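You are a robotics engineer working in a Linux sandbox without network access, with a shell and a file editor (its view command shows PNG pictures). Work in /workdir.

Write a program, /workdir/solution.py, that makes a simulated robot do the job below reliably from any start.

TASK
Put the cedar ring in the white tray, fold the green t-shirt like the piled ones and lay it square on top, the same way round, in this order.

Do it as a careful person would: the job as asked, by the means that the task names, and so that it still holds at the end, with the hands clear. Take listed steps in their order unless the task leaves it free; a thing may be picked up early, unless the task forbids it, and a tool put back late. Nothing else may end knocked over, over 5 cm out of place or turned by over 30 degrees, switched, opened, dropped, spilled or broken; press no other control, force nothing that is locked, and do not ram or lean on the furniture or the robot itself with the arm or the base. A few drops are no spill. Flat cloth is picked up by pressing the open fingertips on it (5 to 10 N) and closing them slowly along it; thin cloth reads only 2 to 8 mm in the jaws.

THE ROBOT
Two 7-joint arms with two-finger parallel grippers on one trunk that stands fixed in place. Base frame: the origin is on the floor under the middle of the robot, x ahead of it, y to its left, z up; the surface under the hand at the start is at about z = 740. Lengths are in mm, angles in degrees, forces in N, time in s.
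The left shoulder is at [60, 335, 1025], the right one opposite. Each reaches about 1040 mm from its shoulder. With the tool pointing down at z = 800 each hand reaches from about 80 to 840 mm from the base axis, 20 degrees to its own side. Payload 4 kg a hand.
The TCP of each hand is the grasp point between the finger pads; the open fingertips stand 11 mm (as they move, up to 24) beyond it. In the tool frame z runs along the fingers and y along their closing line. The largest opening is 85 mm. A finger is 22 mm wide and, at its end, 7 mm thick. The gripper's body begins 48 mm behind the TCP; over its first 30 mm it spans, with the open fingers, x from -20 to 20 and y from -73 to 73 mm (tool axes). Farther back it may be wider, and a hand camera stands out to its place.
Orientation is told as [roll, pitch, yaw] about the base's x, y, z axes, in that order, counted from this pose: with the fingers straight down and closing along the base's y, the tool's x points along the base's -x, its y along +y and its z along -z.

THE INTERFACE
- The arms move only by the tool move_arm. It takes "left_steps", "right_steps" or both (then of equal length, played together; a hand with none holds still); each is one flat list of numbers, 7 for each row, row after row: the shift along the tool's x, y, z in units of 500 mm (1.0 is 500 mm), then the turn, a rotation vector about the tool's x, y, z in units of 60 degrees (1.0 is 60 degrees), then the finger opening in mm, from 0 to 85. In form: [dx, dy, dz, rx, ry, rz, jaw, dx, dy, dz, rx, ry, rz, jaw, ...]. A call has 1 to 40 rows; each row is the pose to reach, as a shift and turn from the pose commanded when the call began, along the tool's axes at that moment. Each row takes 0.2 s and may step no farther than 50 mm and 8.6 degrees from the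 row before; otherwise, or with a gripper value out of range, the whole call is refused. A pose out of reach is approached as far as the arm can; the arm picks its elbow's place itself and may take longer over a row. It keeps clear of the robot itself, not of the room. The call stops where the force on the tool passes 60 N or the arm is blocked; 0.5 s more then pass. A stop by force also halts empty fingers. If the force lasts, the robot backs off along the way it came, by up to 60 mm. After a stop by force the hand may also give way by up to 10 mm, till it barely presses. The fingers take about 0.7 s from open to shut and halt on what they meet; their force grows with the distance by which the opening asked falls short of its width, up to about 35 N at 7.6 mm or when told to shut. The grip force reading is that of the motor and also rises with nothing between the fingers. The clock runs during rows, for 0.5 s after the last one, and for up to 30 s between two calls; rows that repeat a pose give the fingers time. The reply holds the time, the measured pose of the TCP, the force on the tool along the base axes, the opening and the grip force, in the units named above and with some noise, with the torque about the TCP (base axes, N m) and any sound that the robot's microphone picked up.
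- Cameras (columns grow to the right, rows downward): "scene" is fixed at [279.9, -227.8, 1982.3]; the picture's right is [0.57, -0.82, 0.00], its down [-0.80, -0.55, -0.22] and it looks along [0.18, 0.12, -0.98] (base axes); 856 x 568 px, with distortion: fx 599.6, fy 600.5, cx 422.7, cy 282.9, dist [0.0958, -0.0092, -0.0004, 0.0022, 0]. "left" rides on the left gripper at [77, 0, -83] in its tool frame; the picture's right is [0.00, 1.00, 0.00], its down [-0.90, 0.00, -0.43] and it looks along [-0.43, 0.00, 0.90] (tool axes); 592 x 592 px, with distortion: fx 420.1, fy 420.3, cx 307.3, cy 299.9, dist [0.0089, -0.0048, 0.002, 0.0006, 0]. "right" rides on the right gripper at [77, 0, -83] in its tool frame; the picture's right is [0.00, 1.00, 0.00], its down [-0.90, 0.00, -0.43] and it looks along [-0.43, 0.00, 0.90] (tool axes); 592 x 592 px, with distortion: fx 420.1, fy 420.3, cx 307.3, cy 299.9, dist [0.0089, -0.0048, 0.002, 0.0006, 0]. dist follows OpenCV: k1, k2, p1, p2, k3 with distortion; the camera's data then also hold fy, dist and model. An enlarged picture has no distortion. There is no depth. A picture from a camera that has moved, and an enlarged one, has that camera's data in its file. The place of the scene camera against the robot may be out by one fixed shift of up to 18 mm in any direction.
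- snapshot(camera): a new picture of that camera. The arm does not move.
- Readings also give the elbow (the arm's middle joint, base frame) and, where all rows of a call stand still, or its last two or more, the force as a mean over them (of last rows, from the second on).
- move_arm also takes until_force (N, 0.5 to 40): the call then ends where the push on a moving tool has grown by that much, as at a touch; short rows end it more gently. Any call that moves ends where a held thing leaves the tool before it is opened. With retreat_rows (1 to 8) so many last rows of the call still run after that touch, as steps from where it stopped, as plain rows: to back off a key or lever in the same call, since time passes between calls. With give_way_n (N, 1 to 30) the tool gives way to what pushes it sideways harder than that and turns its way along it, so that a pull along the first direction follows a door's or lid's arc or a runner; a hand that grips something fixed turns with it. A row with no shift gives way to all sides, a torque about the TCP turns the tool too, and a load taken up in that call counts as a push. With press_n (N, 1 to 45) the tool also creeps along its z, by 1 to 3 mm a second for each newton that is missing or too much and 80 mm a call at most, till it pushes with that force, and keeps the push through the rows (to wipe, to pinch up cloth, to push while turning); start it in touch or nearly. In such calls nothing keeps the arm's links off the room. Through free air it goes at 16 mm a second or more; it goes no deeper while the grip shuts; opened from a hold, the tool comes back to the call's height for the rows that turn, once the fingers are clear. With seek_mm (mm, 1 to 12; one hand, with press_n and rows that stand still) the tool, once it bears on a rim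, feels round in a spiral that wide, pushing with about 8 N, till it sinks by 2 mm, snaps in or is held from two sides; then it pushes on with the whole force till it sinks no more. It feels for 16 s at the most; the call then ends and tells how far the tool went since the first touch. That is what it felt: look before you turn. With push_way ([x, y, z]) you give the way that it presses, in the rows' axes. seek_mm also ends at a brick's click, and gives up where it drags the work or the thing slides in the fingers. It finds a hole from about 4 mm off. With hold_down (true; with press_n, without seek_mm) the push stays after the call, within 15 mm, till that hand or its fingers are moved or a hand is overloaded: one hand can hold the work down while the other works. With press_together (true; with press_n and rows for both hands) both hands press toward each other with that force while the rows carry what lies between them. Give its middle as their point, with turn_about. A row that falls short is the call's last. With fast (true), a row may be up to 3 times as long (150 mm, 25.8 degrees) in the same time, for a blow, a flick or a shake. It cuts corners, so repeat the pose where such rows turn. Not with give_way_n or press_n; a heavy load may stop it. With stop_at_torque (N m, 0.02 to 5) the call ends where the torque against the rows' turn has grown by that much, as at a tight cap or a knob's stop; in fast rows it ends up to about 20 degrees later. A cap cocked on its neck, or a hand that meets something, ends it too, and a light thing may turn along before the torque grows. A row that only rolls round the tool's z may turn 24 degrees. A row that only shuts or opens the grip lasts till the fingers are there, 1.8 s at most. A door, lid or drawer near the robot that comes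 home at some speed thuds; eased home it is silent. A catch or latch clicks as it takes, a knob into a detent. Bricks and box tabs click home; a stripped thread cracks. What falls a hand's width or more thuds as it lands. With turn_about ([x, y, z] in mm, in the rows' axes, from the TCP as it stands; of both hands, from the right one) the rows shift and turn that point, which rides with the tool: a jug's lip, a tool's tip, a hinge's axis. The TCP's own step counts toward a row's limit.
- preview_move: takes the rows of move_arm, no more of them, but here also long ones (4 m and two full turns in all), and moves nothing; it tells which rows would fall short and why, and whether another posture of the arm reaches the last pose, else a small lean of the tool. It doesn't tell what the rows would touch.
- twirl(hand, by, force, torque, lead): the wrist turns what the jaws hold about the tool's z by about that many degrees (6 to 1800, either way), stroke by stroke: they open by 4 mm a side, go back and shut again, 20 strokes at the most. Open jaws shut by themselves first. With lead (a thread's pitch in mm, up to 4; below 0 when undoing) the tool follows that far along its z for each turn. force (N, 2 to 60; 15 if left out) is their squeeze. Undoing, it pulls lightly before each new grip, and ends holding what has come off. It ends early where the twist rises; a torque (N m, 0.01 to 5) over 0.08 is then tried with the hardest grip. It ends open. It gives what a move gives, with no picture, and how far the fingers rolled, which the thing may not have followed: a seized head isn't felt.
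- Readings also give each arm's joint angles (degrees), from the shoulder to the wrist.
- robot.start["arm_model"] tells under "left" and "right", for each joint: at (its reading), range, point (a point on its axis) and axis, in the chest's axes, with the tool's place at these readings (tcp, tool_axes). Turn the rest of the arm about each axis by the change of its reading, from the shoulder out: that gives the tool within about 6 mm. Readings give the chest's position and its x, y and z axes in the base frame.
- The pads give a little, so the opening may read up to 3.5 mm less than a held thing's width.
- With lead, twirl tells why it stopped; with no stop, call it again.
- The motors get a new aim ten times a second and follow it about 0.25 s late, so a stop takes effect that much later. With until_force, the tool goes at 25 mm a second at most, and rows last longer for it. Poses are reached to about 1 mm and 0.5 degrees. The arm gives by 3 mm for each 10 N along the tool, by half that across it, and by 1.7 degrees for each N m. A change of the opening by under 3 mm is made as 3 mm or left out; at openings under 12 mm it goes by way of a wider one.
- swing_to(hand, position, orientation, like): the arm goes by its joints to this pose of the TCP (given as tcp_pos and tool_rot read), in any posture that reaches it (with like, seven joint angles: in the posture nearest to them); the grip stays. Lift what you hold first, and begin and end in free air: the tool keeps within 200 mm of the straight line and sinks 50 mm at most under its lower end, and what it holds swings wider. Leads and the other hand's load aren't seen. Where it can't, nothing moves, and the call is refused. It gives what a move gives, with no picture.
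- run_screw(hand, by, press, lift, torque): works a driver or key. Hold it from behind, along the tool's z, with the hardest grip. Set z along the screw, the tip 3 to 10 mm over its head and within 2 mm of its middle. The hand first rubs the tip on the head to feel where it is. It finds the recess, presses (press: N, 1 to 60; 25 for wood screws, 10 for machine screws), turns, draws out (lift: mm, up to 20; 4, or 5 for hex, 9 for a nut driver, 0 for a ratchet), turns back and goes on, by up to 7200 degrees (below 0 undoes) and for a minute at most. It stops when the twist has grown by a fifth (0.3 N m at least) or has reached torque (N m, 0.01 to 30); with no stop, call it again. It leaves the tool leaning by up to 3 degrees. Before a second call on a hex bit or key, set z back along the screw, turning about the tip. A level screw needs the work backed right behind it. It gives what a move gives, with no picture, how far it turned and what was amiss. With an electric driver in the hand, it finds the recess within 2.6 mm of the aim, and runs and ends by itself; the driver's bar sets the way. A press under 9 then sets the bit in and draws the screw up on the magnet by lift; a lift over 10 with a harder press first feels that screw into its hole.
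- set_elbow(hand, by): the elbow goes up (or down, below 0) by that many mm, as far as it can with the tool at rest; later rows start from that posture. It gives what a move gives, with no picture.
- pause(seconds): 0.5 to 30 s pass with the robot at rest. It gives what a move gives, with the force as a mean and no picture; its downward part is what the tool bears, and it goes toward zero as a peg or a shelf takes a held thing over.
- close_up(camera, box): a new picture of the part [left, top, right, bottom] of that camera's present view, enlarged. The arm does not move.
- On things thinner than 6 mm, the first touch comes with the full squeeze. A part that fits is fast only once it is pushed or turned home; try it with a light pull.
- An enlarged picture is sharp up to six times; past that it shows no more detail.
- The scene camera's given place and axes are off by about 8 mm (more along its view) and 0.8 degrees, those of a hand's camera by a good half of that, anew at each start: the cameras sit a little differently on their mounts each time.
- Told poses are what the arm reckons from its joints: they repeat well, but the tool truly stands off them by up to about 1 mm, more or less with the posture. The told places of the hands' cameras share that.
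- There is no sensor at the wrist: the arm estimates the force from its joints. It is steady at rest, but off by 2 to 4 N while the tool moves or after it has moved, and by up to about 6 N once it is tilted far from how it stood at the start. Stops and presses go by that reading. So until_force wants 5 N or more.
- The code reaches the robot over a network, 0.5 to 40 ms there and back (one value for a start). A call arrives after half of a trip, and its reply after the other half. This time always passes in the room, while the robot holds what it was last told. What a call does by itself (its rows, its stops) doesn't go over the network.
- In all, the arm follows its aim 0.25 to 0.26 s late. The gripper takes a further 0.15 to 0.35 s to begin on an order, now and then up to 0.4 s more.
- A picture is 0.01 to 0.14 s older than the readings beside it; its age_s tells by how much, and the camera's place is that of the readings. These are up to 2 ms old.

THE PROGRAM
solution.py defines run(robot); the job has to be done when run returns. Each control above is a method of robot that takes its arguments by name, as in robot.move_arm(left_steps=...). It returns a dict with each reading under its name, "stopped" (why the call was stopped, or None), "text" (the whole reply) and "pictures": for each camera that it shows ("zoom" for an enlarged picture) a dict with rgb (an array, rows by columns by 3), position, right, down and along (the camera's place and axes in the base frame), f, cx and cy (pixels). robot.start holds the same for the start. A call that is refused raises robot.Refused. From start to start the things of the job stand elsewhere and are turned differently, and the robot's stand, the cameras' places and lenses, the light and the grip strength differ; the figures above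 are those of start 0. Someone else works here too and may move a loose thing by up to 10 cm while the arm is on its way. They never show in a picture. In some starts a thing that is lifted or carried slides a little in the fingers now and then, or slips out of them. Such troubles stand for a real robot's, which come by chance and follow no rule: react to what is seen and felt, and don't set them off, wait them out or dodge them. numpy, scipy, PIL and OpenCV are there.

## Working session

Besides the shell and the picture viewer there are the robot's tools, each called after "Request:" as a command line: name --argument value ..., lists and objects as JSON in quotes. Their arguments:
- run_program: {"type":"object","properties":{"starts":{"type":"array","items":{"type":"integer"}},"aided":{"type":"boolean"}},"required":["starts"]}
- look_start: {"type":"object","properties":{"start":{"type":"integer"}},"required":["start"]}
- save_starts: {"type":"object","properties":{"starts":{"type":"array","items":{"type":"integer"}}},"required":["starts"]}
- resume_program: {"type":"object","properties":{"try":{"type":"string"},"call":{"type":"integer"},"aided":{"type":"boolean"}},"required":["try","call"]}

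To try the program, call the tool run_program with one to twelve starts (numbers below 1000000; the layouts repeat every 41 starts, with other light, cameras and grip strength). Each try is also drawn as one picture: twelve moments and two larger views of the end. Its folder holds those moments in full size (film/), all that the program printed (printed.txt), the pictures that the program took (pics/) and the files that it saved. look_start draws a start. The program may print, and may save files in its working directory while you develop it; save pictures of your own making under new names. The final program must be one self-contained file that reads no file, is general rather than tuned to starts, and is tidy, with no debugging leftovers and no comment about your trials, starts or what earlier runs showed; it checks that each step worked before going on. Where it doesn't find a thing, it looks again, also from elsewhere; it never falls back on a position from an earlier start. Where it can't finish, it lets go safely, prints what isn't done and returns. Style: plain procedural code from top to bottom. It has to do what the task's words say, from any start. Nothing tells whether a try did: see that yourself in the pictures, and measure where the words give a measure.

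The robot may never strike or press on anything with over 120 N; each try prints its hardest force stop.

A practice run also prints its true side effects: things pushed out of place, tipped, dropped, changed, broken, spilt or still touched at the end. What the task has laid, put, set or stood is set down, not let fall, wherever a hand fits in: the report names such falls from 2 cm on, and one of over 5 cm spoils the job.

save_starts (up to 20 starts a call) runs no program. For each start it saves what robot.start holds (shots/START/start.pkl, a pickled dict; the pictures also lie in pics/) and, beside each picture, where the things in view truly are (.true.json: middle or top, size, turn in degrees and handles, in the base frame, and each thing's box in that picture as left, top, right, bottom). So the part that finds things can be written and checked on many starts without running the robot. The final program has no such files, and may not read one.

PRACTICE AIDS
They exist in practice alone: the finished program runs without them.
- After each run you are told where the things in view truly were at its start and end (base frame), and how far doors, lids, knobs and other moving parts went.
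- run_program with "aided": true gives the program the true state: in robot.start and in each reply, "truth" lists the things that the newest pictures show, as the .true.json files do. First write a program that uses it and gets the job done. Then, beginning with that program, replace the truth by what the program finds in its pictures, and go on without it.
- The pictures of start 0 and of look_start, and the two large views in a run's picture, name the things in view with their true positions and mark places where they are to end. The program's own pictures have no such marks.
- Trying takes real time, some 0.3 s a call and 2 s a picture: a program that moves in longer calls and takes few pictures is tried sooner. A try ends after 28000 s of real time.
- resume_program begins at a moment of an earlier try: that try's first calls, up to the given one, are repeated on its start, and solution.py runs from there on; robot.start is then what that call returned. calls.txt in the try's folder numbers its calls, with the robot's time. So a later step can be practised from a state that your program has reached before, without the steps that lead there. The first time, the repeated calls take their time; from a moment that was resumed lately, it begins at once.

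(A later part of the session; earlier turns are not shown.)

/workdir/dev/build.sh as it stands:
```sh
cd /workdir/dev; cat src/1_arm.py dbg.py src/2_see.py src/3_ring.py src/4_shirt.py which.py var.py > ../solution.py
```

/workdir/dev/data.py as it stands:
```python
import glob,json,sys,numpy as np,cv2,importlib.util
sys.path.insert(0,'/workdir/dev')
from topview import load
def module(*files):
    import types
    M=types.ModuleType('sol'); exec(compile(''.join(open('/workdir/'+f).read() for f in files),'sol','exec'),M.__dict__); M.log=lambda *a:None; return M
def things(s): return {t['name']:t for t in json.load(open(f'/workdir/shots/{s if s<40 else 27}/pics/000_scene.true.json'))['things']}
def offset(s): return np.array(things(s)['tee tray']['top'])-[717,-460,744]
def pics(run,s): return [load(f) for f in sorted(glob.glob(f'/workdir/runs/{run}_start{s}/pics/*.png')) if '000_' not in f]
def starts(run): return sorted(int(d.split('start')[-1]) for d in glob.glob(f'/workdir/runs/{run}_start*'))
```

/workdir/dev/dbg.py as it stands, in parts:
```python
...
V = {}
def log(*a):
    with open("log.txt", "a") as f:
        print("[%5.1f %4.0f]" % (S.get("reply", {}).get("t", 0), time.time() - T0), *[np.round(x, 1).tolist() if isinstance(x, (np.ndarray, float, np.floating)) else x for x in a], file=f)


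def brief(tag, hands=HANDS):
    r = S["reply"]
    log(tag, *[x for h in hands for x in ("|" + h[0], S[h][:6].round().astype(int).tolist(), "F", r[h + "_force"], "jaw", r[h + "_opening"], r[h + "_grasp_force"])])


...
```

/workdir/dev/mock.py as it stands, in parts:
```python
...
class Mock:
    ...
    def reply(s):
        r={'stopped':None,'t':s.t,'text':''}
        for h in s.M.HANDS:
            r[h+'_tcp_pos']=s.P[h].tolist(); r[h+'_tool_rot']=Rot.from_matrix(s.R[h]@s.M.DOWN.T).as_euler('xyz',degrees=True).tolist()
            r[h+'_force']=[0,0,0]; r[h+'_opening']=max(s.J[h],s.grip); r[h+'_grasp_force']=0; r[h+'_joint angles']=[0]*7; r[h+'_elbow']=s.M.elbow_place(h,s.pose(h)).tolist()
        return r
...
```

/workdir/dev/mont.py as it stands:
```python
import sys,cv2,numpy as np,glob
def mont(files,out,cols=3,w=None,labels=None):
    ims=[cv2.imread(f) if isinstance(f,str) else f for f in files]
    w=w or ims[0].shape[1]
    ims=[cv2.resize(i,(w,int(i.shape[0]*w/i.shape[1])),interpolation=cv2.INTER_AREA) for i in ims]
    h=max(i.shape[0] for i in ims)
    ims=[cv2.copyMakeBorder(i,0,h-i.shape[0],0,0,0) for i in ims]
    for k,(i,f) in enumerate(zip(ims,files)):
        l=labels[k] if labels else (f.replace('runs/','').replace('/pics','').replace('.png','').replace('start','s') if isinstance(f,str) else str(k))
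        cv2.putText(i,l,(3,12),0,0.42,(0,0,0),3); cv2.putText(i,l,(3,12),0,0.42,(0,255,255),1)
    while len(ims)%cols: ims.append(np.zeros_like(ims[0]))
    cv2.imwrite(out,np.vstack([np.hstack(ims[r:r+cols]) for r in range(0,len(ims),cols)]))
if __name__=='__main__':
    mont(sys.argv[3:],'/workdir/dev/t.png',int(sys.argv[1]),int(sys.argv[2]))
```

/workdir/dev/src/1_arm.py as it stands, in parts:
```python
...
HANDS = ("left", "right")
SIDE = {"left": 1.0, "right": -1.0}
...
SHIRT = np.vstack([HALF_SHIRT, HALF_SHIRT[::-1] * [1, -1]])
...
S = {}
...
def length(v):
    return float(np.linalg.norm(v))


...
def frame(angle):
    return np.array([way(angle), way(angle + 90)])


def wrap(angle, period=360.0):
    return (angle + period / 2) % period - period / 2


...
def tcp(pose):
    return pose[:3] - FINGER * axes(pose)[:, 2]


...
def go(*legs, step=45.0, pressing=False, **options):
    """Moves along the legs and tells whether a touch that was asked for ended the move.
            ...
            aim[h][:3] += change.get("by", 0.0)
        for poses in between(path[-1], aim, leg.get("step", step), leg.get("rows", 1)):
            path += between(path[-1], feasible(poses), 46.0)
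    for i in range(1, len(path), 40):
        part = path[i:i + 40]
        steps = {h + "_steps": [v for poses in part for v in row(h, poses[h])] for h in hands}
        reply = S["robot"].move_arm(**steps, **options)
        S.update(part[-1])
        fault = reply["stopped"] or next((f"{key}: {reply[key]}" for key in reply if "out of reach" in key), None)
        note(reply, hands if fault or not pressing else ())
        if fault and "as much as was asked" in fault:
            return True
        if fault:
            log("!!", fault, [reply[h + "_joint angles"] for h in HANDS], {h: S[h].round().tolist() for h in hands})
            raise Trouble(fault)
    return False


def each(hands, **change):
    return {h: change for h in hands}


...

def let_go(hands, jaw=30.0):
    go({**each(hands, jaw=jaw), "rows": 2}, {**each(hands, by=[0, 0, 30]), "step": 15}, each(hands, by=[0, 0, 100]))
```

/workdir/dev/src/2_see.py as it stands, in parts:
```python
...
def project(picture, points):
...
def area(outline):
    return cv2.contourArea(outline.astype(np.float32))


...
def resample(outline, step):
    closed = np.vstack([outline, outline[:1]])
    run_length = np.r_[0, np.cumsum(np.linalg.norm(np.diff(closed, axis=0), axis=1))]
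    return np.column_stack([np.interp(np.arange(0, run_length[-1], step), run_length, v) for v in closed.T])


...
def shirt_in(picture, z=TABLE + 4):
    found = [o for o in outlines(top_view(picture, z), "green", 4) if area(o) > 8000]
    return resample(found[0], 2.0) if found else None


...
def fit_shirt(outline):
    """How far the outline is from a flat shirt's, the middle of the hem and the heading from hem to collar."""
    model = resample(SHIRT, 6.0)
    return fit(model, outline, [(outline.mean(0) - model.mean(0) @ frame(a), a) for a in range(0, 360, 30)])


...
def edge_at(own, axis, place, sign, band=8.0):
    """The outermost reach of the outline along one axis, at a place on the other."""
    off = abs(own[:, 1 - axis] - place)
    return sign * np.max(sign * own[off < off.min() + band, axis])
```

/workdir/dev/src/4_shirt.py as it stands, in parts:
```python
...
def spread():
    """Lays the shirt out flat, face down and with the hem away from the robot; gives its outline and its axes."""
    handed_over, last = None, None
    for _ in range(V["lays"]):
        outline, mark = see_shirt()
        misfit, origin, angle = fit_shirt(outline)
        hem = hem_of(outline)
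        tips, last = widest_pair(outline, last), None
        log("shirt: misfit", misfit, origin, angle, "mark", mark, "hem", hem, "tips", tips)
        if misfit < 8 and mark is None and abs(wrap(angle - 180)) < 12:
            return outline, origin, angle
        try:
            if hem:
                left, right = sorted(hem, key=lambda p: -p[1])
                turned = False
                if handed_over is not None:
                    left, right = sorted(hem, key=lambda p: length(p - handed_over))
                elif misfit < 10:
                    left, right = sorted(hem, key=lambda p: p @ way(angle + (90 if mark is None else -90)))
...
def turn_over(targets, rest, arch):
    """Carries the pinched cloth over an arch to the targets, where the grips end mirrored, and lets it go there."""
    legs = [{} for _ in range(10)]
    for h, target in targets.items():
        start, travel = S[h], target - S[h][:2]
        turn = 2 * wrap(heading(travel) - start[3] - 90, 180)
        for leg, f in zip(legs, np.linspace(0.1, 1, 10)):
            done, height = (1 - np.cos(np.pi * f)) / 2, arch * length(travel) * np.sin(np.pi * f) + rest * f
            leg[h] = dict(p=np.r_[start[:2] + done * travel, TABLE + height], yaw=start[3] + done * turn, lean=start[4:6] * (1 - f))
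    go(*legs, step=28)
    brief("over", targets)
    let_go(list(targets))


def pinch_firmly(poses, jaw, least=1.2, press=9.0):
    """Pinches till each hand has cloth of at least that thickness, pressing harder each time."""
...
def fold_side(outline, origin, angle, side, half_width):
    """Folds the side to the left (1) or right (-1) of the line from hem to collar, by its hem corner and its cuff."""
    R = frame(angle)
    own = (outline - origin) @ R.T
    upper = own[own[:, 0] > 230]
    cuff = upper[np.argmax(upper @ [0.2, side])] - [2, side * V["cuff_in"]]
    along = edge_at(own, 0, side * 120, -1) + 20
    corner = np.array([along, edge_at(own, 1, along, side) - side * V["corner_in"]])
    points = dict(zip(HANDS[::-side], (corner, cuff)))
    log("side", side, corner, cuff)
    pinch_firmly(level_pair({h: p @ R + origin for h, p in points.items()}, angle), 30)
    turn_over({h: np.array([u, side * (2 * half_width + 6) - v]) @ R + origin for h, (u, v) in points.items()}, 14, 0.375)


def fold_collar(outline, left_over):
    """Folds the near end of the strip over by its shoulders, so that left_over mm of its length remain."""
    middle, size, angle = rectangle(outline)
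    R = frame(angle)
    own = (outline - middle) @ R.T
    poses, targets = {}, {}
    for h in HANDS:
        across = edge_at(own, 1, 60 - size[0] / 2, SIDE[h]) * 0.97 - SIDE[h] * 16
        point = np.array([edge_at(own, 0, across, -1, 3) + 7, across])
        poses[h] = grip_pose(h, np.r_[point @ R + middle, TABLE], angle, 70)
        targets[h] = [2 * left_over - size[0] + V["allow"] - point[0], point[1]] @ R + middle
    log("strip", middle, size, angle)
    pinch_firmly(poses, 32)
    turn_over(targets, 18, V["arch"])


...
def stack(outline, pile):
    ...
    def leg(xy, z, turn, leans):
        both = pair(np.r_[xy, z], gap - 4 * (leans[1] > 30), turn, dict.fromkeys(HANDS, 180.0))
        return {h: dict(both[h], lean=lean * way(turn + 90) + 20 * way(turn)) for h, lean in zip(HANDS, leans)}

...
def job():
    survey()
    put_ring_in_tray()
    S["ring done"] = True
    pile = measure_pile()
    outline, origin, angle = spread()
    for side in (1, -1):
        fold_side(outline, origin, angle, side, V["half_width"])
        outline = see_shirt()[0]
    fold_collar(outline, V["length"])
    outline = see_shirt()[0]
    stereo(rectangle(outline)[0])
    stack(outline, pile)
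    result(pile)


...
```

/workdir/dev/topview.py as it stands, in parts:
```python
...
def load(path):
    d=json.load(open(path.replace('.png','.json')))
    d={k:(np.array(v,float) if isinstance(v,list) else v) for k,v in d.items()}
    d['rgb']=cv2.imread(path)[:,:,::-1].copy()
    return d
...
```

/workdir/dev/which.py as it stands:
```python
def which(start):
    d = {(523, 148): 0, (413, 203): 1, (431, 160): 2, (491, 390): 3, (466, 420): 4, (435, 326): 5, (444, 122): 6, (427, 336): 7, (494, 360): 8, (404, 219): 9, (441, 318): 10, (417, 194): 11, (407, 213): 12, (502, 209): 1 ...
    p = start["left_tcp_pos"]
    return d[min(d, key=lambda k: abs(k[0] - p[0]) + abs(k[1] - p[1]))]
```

```bash
cd /workdir/dev; python hm.py 020 250 14,11,4,6,7,0 4
```

```text
020 14 12/28/40/41 sd7.6
020 14 14/24/36/41 sd6.5
020 11 18/30/35/72 sd6.7
020 11 18/28/35/41 sd5.3
020 4 16/32/40/66 sd7.8
020 6 16/29/42/50 sd7.8
020 6 11/22/38/50 sd9.0
020 7 22/32/46/72 sd8.8
020 0 30/41/48/74 sd6.6
020 0 24/35/44/48 sd7.2
```

View /workdir/dev/t.png

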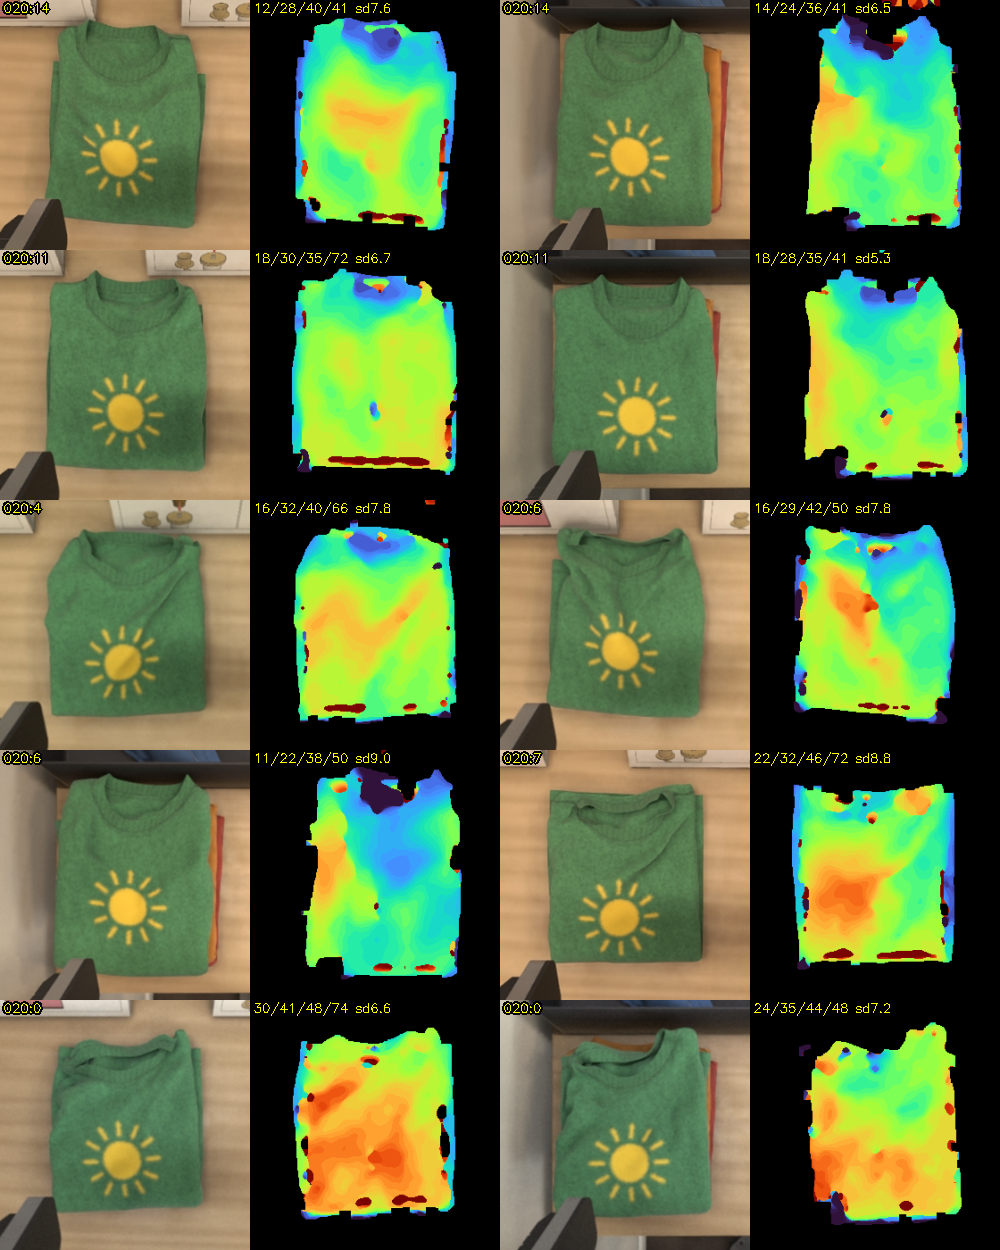

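```bash
cd /workdir/runs; for s in 14 11 6 4 7 0; do echo "== $s"; awk '/shirt: misfit/{buf=prev} /pic .* tee/{prev=$0} {buf=buf"\n"$0} END{print buf}' 020_start$s/log.txt | grep "pic .* tee" | sed 's/.*neck/neck/' | cut -c1-120; done; cd ../dev; python last.py 020 8 190 14,11,6,4,7,0 8 >/dev/null; python - <<'EOF'
from data import *
from mont import mont
M=module('dev/src/1_arm.py','dev/src/2_see.py'); ims=[];ls=[]
for s in (14,11,6,4,7,0):
    P=[p for p in pics('020',s) if p['position'][2]>1250 and abs(p['position'][1]-offset(s)[1])<100]
    o=offset(s)
    for p in (P[-4],P[-2]):
        G=np.dstack(np.meshgrid(np.linspace(600,330,250)+o[0],np.linspace(135,-135,250)+np.clip(0,o[1]-67,o[1]+28),indexing='ij'))
        im=cv2.remap(p['rgb'],*M.project(p,np.dstack([G,np.full((250,250),744)])),cv2.INTER_CUBIC)[...,::-1].astype(np.float32)
        ims.append(np.clip(im*125/np.median(im[80:160,80:160,1]),0,255).astype(np.uint8)); ls.append(str(s))
mont(ims,'t.png',6,250,ls)
EOF
```

```text
== 14
neck [413.0, -3.0, 747.0] open 0.9 top 769.0 corners [[837, 151], [473, 177], [483, -189], [834, -154]]
neck [416.0, -6.0, 743.0] open 0.7 top 771.0 corners [[842, -92], [839, 149], [474, 176], [406, -58]]
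neck [417.0, 7.0, 743.0] open 0.5 top 783.0 corners [[843, -84], [848, 90], [427, 84], [405, -48]]
neck [881.0, 1.0, 742.0] open 0.3 top 782.0 corners [[872, 77], [669, 90], [653, -81], [869, -73]]
neck [644.0, 472.0, 783.0] open 0.3 top 825.0 corners [[640, 401], [633, 553], [429, 558], [425, 383]]
== 11
neck [320.0, -1.0, 744.0] open 1.0 top 762.0 corners [[745, -150], [737, 156], [407, 238], [404, -217]]
neck [323.0, -5.0, 742.0] open 0.7 top 776.0 corners [[744, 146], [408, 236], [310, -56], [749, -86]]
neck [325.0, 0.0, 742.0] open 0.5 top 776.0 corners [[751, -77], [749, 97], [342, 88], [313, -51]]
neck [775.0, -2.0, 744.0] open 0.3 top 778.0 corners [[763, -66], [767, 93], [563, 103], [559, -81]]
neck [538.0, 504.0, 783.0] open 0.3 top 819.0 corners [[531, 440], [526, 603], [327, 604], [325, 418]]
== 6
neck [332.0, -25.0, 745.0] open 1.0 top 774.0 corners [[752, -178], [753, 125], [426, 222], [396, -246]]
neck [332.0, -26.0, 742.0] open 0.7 top 779.0 corners [[760, 120], [432, 220], [322, -76], [758, -115]]
neck [335.0, -17.0, 742.0] open 0.5 top 779.0 corners [[762, -103], [763, 62], [348, 67], [324, -69]]
neck [769.0, -27.0, 763.0] open 0.2 top 787.0 corners [[783, 52], [579, 63], [571, -110], [784, -92]]
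neck [547.0, 403.0, 783.0] open 0.3 top 828.0 corners [[533, 332], [543, 489], [333, 507], [328, 332]]
== 4
neck [278.0, 75.0, 742.0] open 0.9 top 770.0 corners [[689, -75], [673, 231], [354, 289], [366, -153]]
neck [281.0, 72.0, 742.0] open 0.7 top 772.0 corners [[678, 223], [372, 295], [287, -2], [679, -21]]
neck [286.0, 80.0, 742.0] open 0.5 top 787.0 corners [[684, 144], [292, 152], [291, 5], [684, -9]]
neck [730.0, 64.0, 757.0] open 0.3 top 780.0 corners [[721, -11], [719, 141], [520, 156], [524, -21]]
== 7
neck [316.0, 88.0, 744.0] open 0.9 top 773.0 corners [[735, -68], [743, 239], [381, 277], [374, -88]]
neck [319.0, 86.0, 743.0] open 0.7 top 779.0 corners [[746, 235], [384, 275], [327, 9], [745, -10]]
neck [321.0, 95.0, 742.0] open 0.5 top 787.0 corners [[749, 1], [750, 178], [343, 174], [330, 19]]
neck [725.0, 86.0, 762.0] open 0.2 top 787.0 corners [[749, -3], [753, 179], [551, 171], [557, -3]]
== 0
neck [371.0, -15.0, 744.0] open 1.0 top 766.0 corners [[785, -171], [789, 136], [461, 216], [460, -249]]
neck [373.0, -19.0, 744.0] open 0.7 top 776.0 corners [[794, 131], [462, 215], [378, -85], [801, -105]]
neck [374.0, -10.0, 743.0] open 0.5 top 776.0 corners [[802, -96], [800, 70], [387, 61], [379, -78]]
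neck [779.0, -12.0, 763.0] open 0.2 top 785.0 corners [[792, -100], [796, 70], [600, 66], [604, -95]]
neck [555.0, 411.0, 804.0] open 0.2 top 826.0 corners [[588, 339], [563, 502], [378, 493], [379, 328]]
```

View /workdir/dev/t.png

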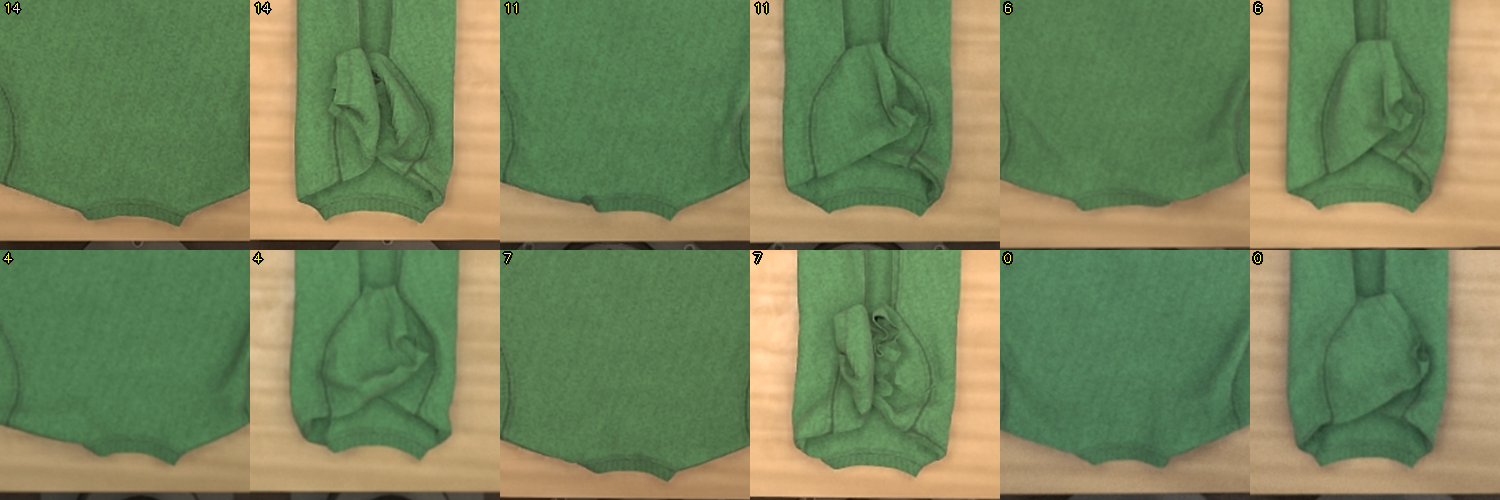

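```bash
cd /workdir/runs; for s in 4 7; do grep '!!' 020_start$s/log.txt | cut -c170-520; done; python - <<'EOF'
import pickle
st=pickle.load(open('/workdir/shots/4/start.pkl','rb')); print([j['range'] for j in st['arm_model']['left']['joints']] if 'joints' in st['arm_model']['left'] else st['arm_model']['left'].keys())
EOF
cd ../dev; python - <<'EOF'
from data import *
M=module('dev/src/1_arm.py','dev/src/2_see.py')
for s in starts('020'):
    out=[]
    for p in pics('020',s):
        if p['position'][2]<1250 or abs(p['position'][1]-offset(s)[1])>100: continue
        p['camera']='left'; M.S.clear(); o=M.shirt_in(p)
        if o is None or M.area(o)<100000: continue
        m,org,a=M.fit_shirt(o); model=M.resample(M.SHIRT,6.)
        g=M.cKDTree(o).query(model@M.frame(a)+org)[0]; body=(model[:,0]<235)|(abs(model[:,1])<130)
        own=(o-org)@M.frame(a).T
        if abs(M.wrap(a-180))<20 and m<12: out.append('%.1f/%.1f/%.0f [%.0f %.0f]'%(m,np.minimum(g[body],25).mean(),g[body].max(),own[:,1].min(),own[:,1].max()))
    print(s,*out)
EOF
```

```text
[[-37.0, 36.9, 23.0, 109.0, -53.1, 39.3, 97.4], [71.6, 76.5, 14.2, 32.7, -18.1, 22.3, -60.1]] {'left': [430.0, 659.0, 798.0, 180.0, 19.0, -2.0, 34.0], 'right': [427.0, 557.0, 805.0, 181.0, 21.0, 45.0, 34.0]}
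[[-79.0, 49.1, -50.2, 100.8, 38.0, 34.5, 15.4], [68.8, 77.7, 14.0, 32.7, -24.9, 16.8, -52.3]] {'left': [477.0, 663.0, 806.0, 179.0, 20.0, -2.0, 34.0], 'right': [468.0, 557.0, 811.0, 180.0, 23.0, 49.0, 34.0]}
dict_keys(['at', 'range', 'point', 'axis', 'slides', 'tcp', 'tool_axes'])
0 4.6/2.8/16 [-243 236]
2 8.3/5.9/26 [-193 229] 11.8/10.1/32 [-174 221] 8.4/4.8/25 [-190 194] 8.6/5.1/30 [-190 187]
3 9.3/7.1/31 [-202 220] 9.9/6.8/29 [-199 197] 8.4/4.9/14 [-203 190] 8.0/4.5/15 [-200 191]
4 7.7/9.0/30 [-239 236]
6 4.9/3.6/20 [-243 226]
7 9.0/8.0/30 [-239 215] 5.6/2.5/20 [-197 212]
8 5.5/5.0/30 [-237 227]
9 4.3/2.9/19 [-246 235]
11 4.0/2.9/24 [-243 236]
13 6.9/4.2/25 [-195 230]
14 8.7/7.9/26 [-238 217] 4.4/1.9/12 [-200 222]
23 4.8/3.2/24 [-239 237]
```

```bash
cd /workdir/dev; cat > fl.py <<'EOF'
"""fl.py RUNS width starts [cols] [max per start]: flat lays with the template drawn"""
from data import *
from mont import mont
M=module('dev/src/1_arm.py','dev/src/2_see.py'); w=int(sys.argv[2]); ims=[];ls=[]
for run in sys.argv[1].split(','):
  for s in (map(int,sys.argv[3].split(',')) if sys.argv[3]!='-' else starts(run)):
    n=0
    for p in pics(run,s):
        if p['position'][2]<1250 or abs(p['position'][1]-offset(s%41)[1])>100: continue
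        p['camera']='left'; M.S.clear(); o=M.shirt_in(p)
        if o is None or M.area(o)<112000: continue
        m,org,a=M.fit_shirt(o)
        if abs(M.wrap(a-180))>20 or m>14 or n>=(int(sys.argv[5]) if len(sys.argv)>5 else 1): continue
        n+=1; c=org-[220,0]; t=np.linspace(260,-260,w); G=np.dstack(np.meshgrid(t,t,indexing='ij'))+c
        im=cv2.remap(p['rgb'],*M.project(p,np.dstack([G,np.full((w,w),744)])),cv2.INTER_CUBIC)[...,::-1].astype(np.float32)
        im=np.clip(im*125/np.median(im[w//3:2*w//3,w//3:2*w//3,1]),0,255).astype(np.uint8)
        cv2.polylines(im,[np.int32(((c-(M.SHIRT@M.frame(a)+org))/520+.5)[:,::-1]*w)],True,(0,0,255),1)
        ims.append(im); ls.append('%d %.1f'%(s,m))
mont(ims,'t.png',int(sys.argv[4]) if len(sys.argv)>4 else 6,w,ls)
EOF
python fl.py 020 320 - 4
```

```text
(no output)
```

View /workdir/dev/t.png

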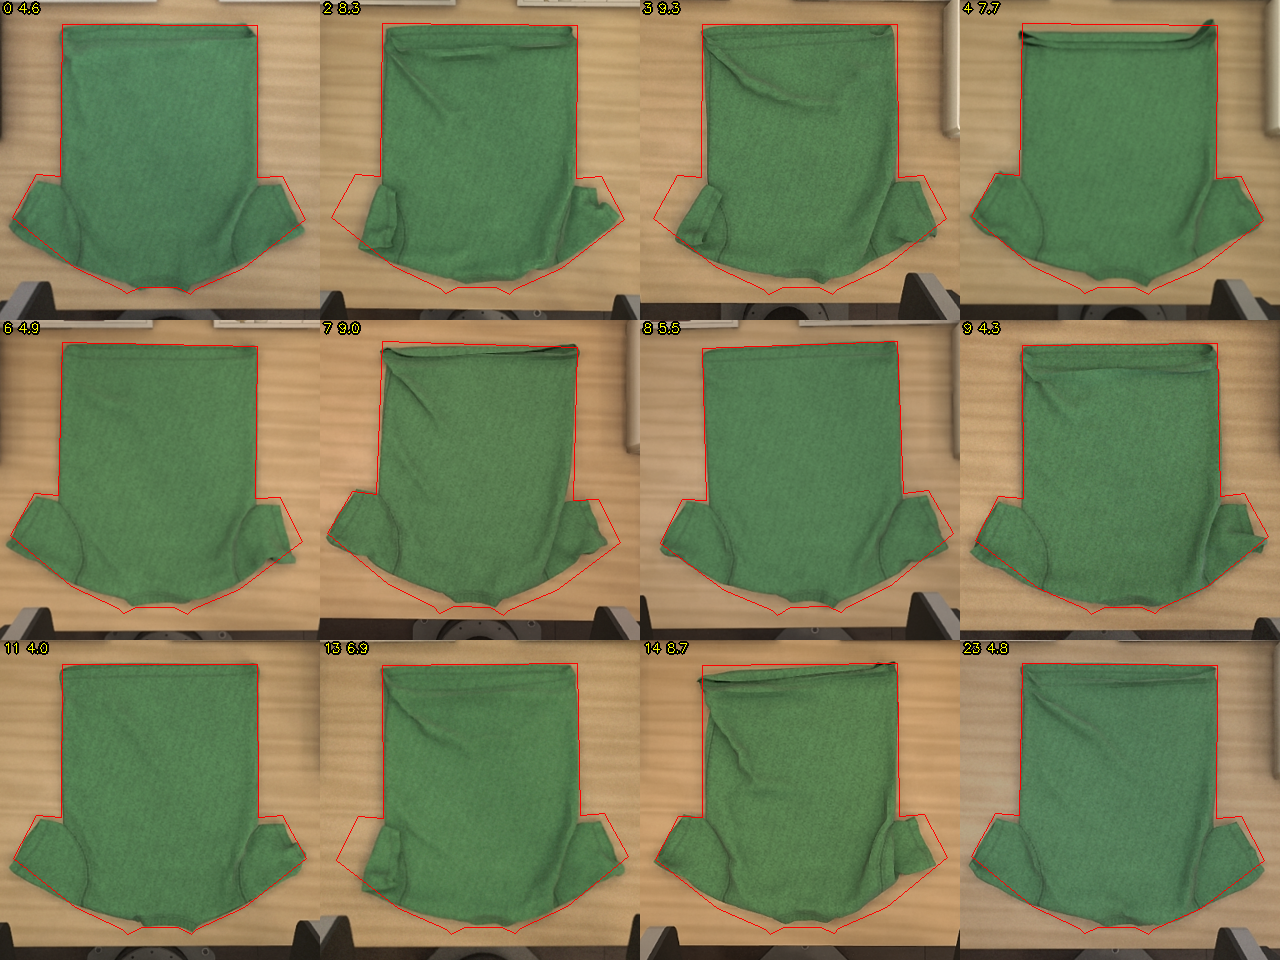

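```bash
cd /workdir/dev
python - <<'EOF'
p='src/1_arm.py'; s=open(p).read()
s=s.replace('''        fault = reply["stopped"] or next((f"{key}: {reply[key]}" for key in reply if "out of reach" in key), None)
''','''        short = max(length(reply[h + "_tcp_pos"] - tcp(S[h])) for h in hands) > 15 and any("out of reach" in key for key in reply)
        fault = reply["stopped"] or ("a pose is out of reach" if short else None)
        for key in reply:
            if "out of reach" in key:
                log("reach", key, reply[key])
''')
s=s.replace('''def let_go(hands, jaw=30.0):
    go({**each(hands, jaw=jaw), "rows": 2}, {**each(hands, by=[0, 0, 30]), "step": 15}, each(hands, by=[0, 0, 100]))
''','''def let_go(hands, jaw=30.0, *ways_out):
    go({**each(hands, jaw=jaw), "rows": 2}, *[{**each(hands, by=by), "step": 15} for by in (*ways_out, [0, 0, 30])], each(hands, by=[0, 0, 100]))
''')
open(p,'w').write(s)
p='src/4_shirt.py'; s=open(p).read()
s=s.replace('''if misfit < 8 and mark is None and abs(wrap(angle - 180)) < 12:
            return outline, origin, angle''','''if misfit < 10 and mark is None and abs(wrap(angle - 180)) < 12:
            return outline, origin, angle % 360''')
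s=s.replace('''    brief("over", targets)
    let_go(list(targets))
''','''    brief("over", targets)
''').replace(''' for h, (u, v) in points.items()}, 14, 0.375)
''',''' for h, (u, v) in points.items()}, 14, 0.375)
    let_go(HANDS)
''')
s=s.replace('''def fold_collar(outline, left_over):
    """Folds the near end of the strip over by its shoulders, so that left_over mm of its length remain."""''','''def fold_collar(outline):
    """Folds the near end of the strip over by its shoulders, so that the collar comes to lie on the hem."""''')
s=s.replace('''        across = edge_at(own, 1, 60 - size[0] / 2, SIDE[h]) * 0.97 - SIDE[h] * 16
        point = np.array([edge_at(own, 0, across, -1, 3) + 7, across])
''','''        across = sum(edge_at(own, 1, 60 - size[0] / 2, side) for side in (1, -1)) / 2 + SIDE[h] * V["c_across"]
        point = np.array([edge_at(own, 0, across, -1, 3) + V["c_in"], across])
''').replace('''[2 * left_over - size[0] + V["allow"] - point[0], point[1]] @ R + middle''','''[edge_at(own, 0, 0, 1, 60) - V["c_short"], across] @ R + middle''')
s=s.replace('''    pinch_firmly(poses, 32)
    turn_over(targets, 18, V["arch"])
''','''    pinch_firmly(poses, V["c_jaw"], press=12)
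    turn_over(targets, 18, V["arch"])
    let_go(HANDS, 26, *([[0, 0, 5], np.r_[28 * R[0], 4]] if V["brush"] else []))
''').replace('fold_collar(outline, V["length"])','fold_collar(outline)')
s=s.replace("gap - 4 * (leans[1] > 30)","gap - (14 if leans[1] > 30 else 8)")
open(p,'w').write(s)
EOF
cat > var.py <<'EOF'


DEFAULT = dict(lays=7, hem_in=5, inset=15, cuff_in=12, corner_in=8, half_width=93, arch=0.25, back=70, c_across=70, c_in=7, c_jaw=32, c_short=30, brush=True)


def variant(robot):
    V.update(DEFAULT)
    s = which(robot.start)
    if s in (13, 9, 4, 7):
        V.update(c_across=54, c_in=7, c_jaw=30, c_short=22, brush=s in (13, 4))
    if s in (14, 2, 3, 0):
        V.update(c_across=64, c_in=3, c_jaw=22, c_short=22, brush=s in (14, 2))
    log("variant", s, V)
EOF
sh build.sh; python m7.py 13 8 4 | cut -c1-170
```

```text
13 [0. 0. 0.]
  time 266 99
8 [ 50. 150.   0.]
  time 264 98
4 [-100.  150.    0.]
  time 266 99
```

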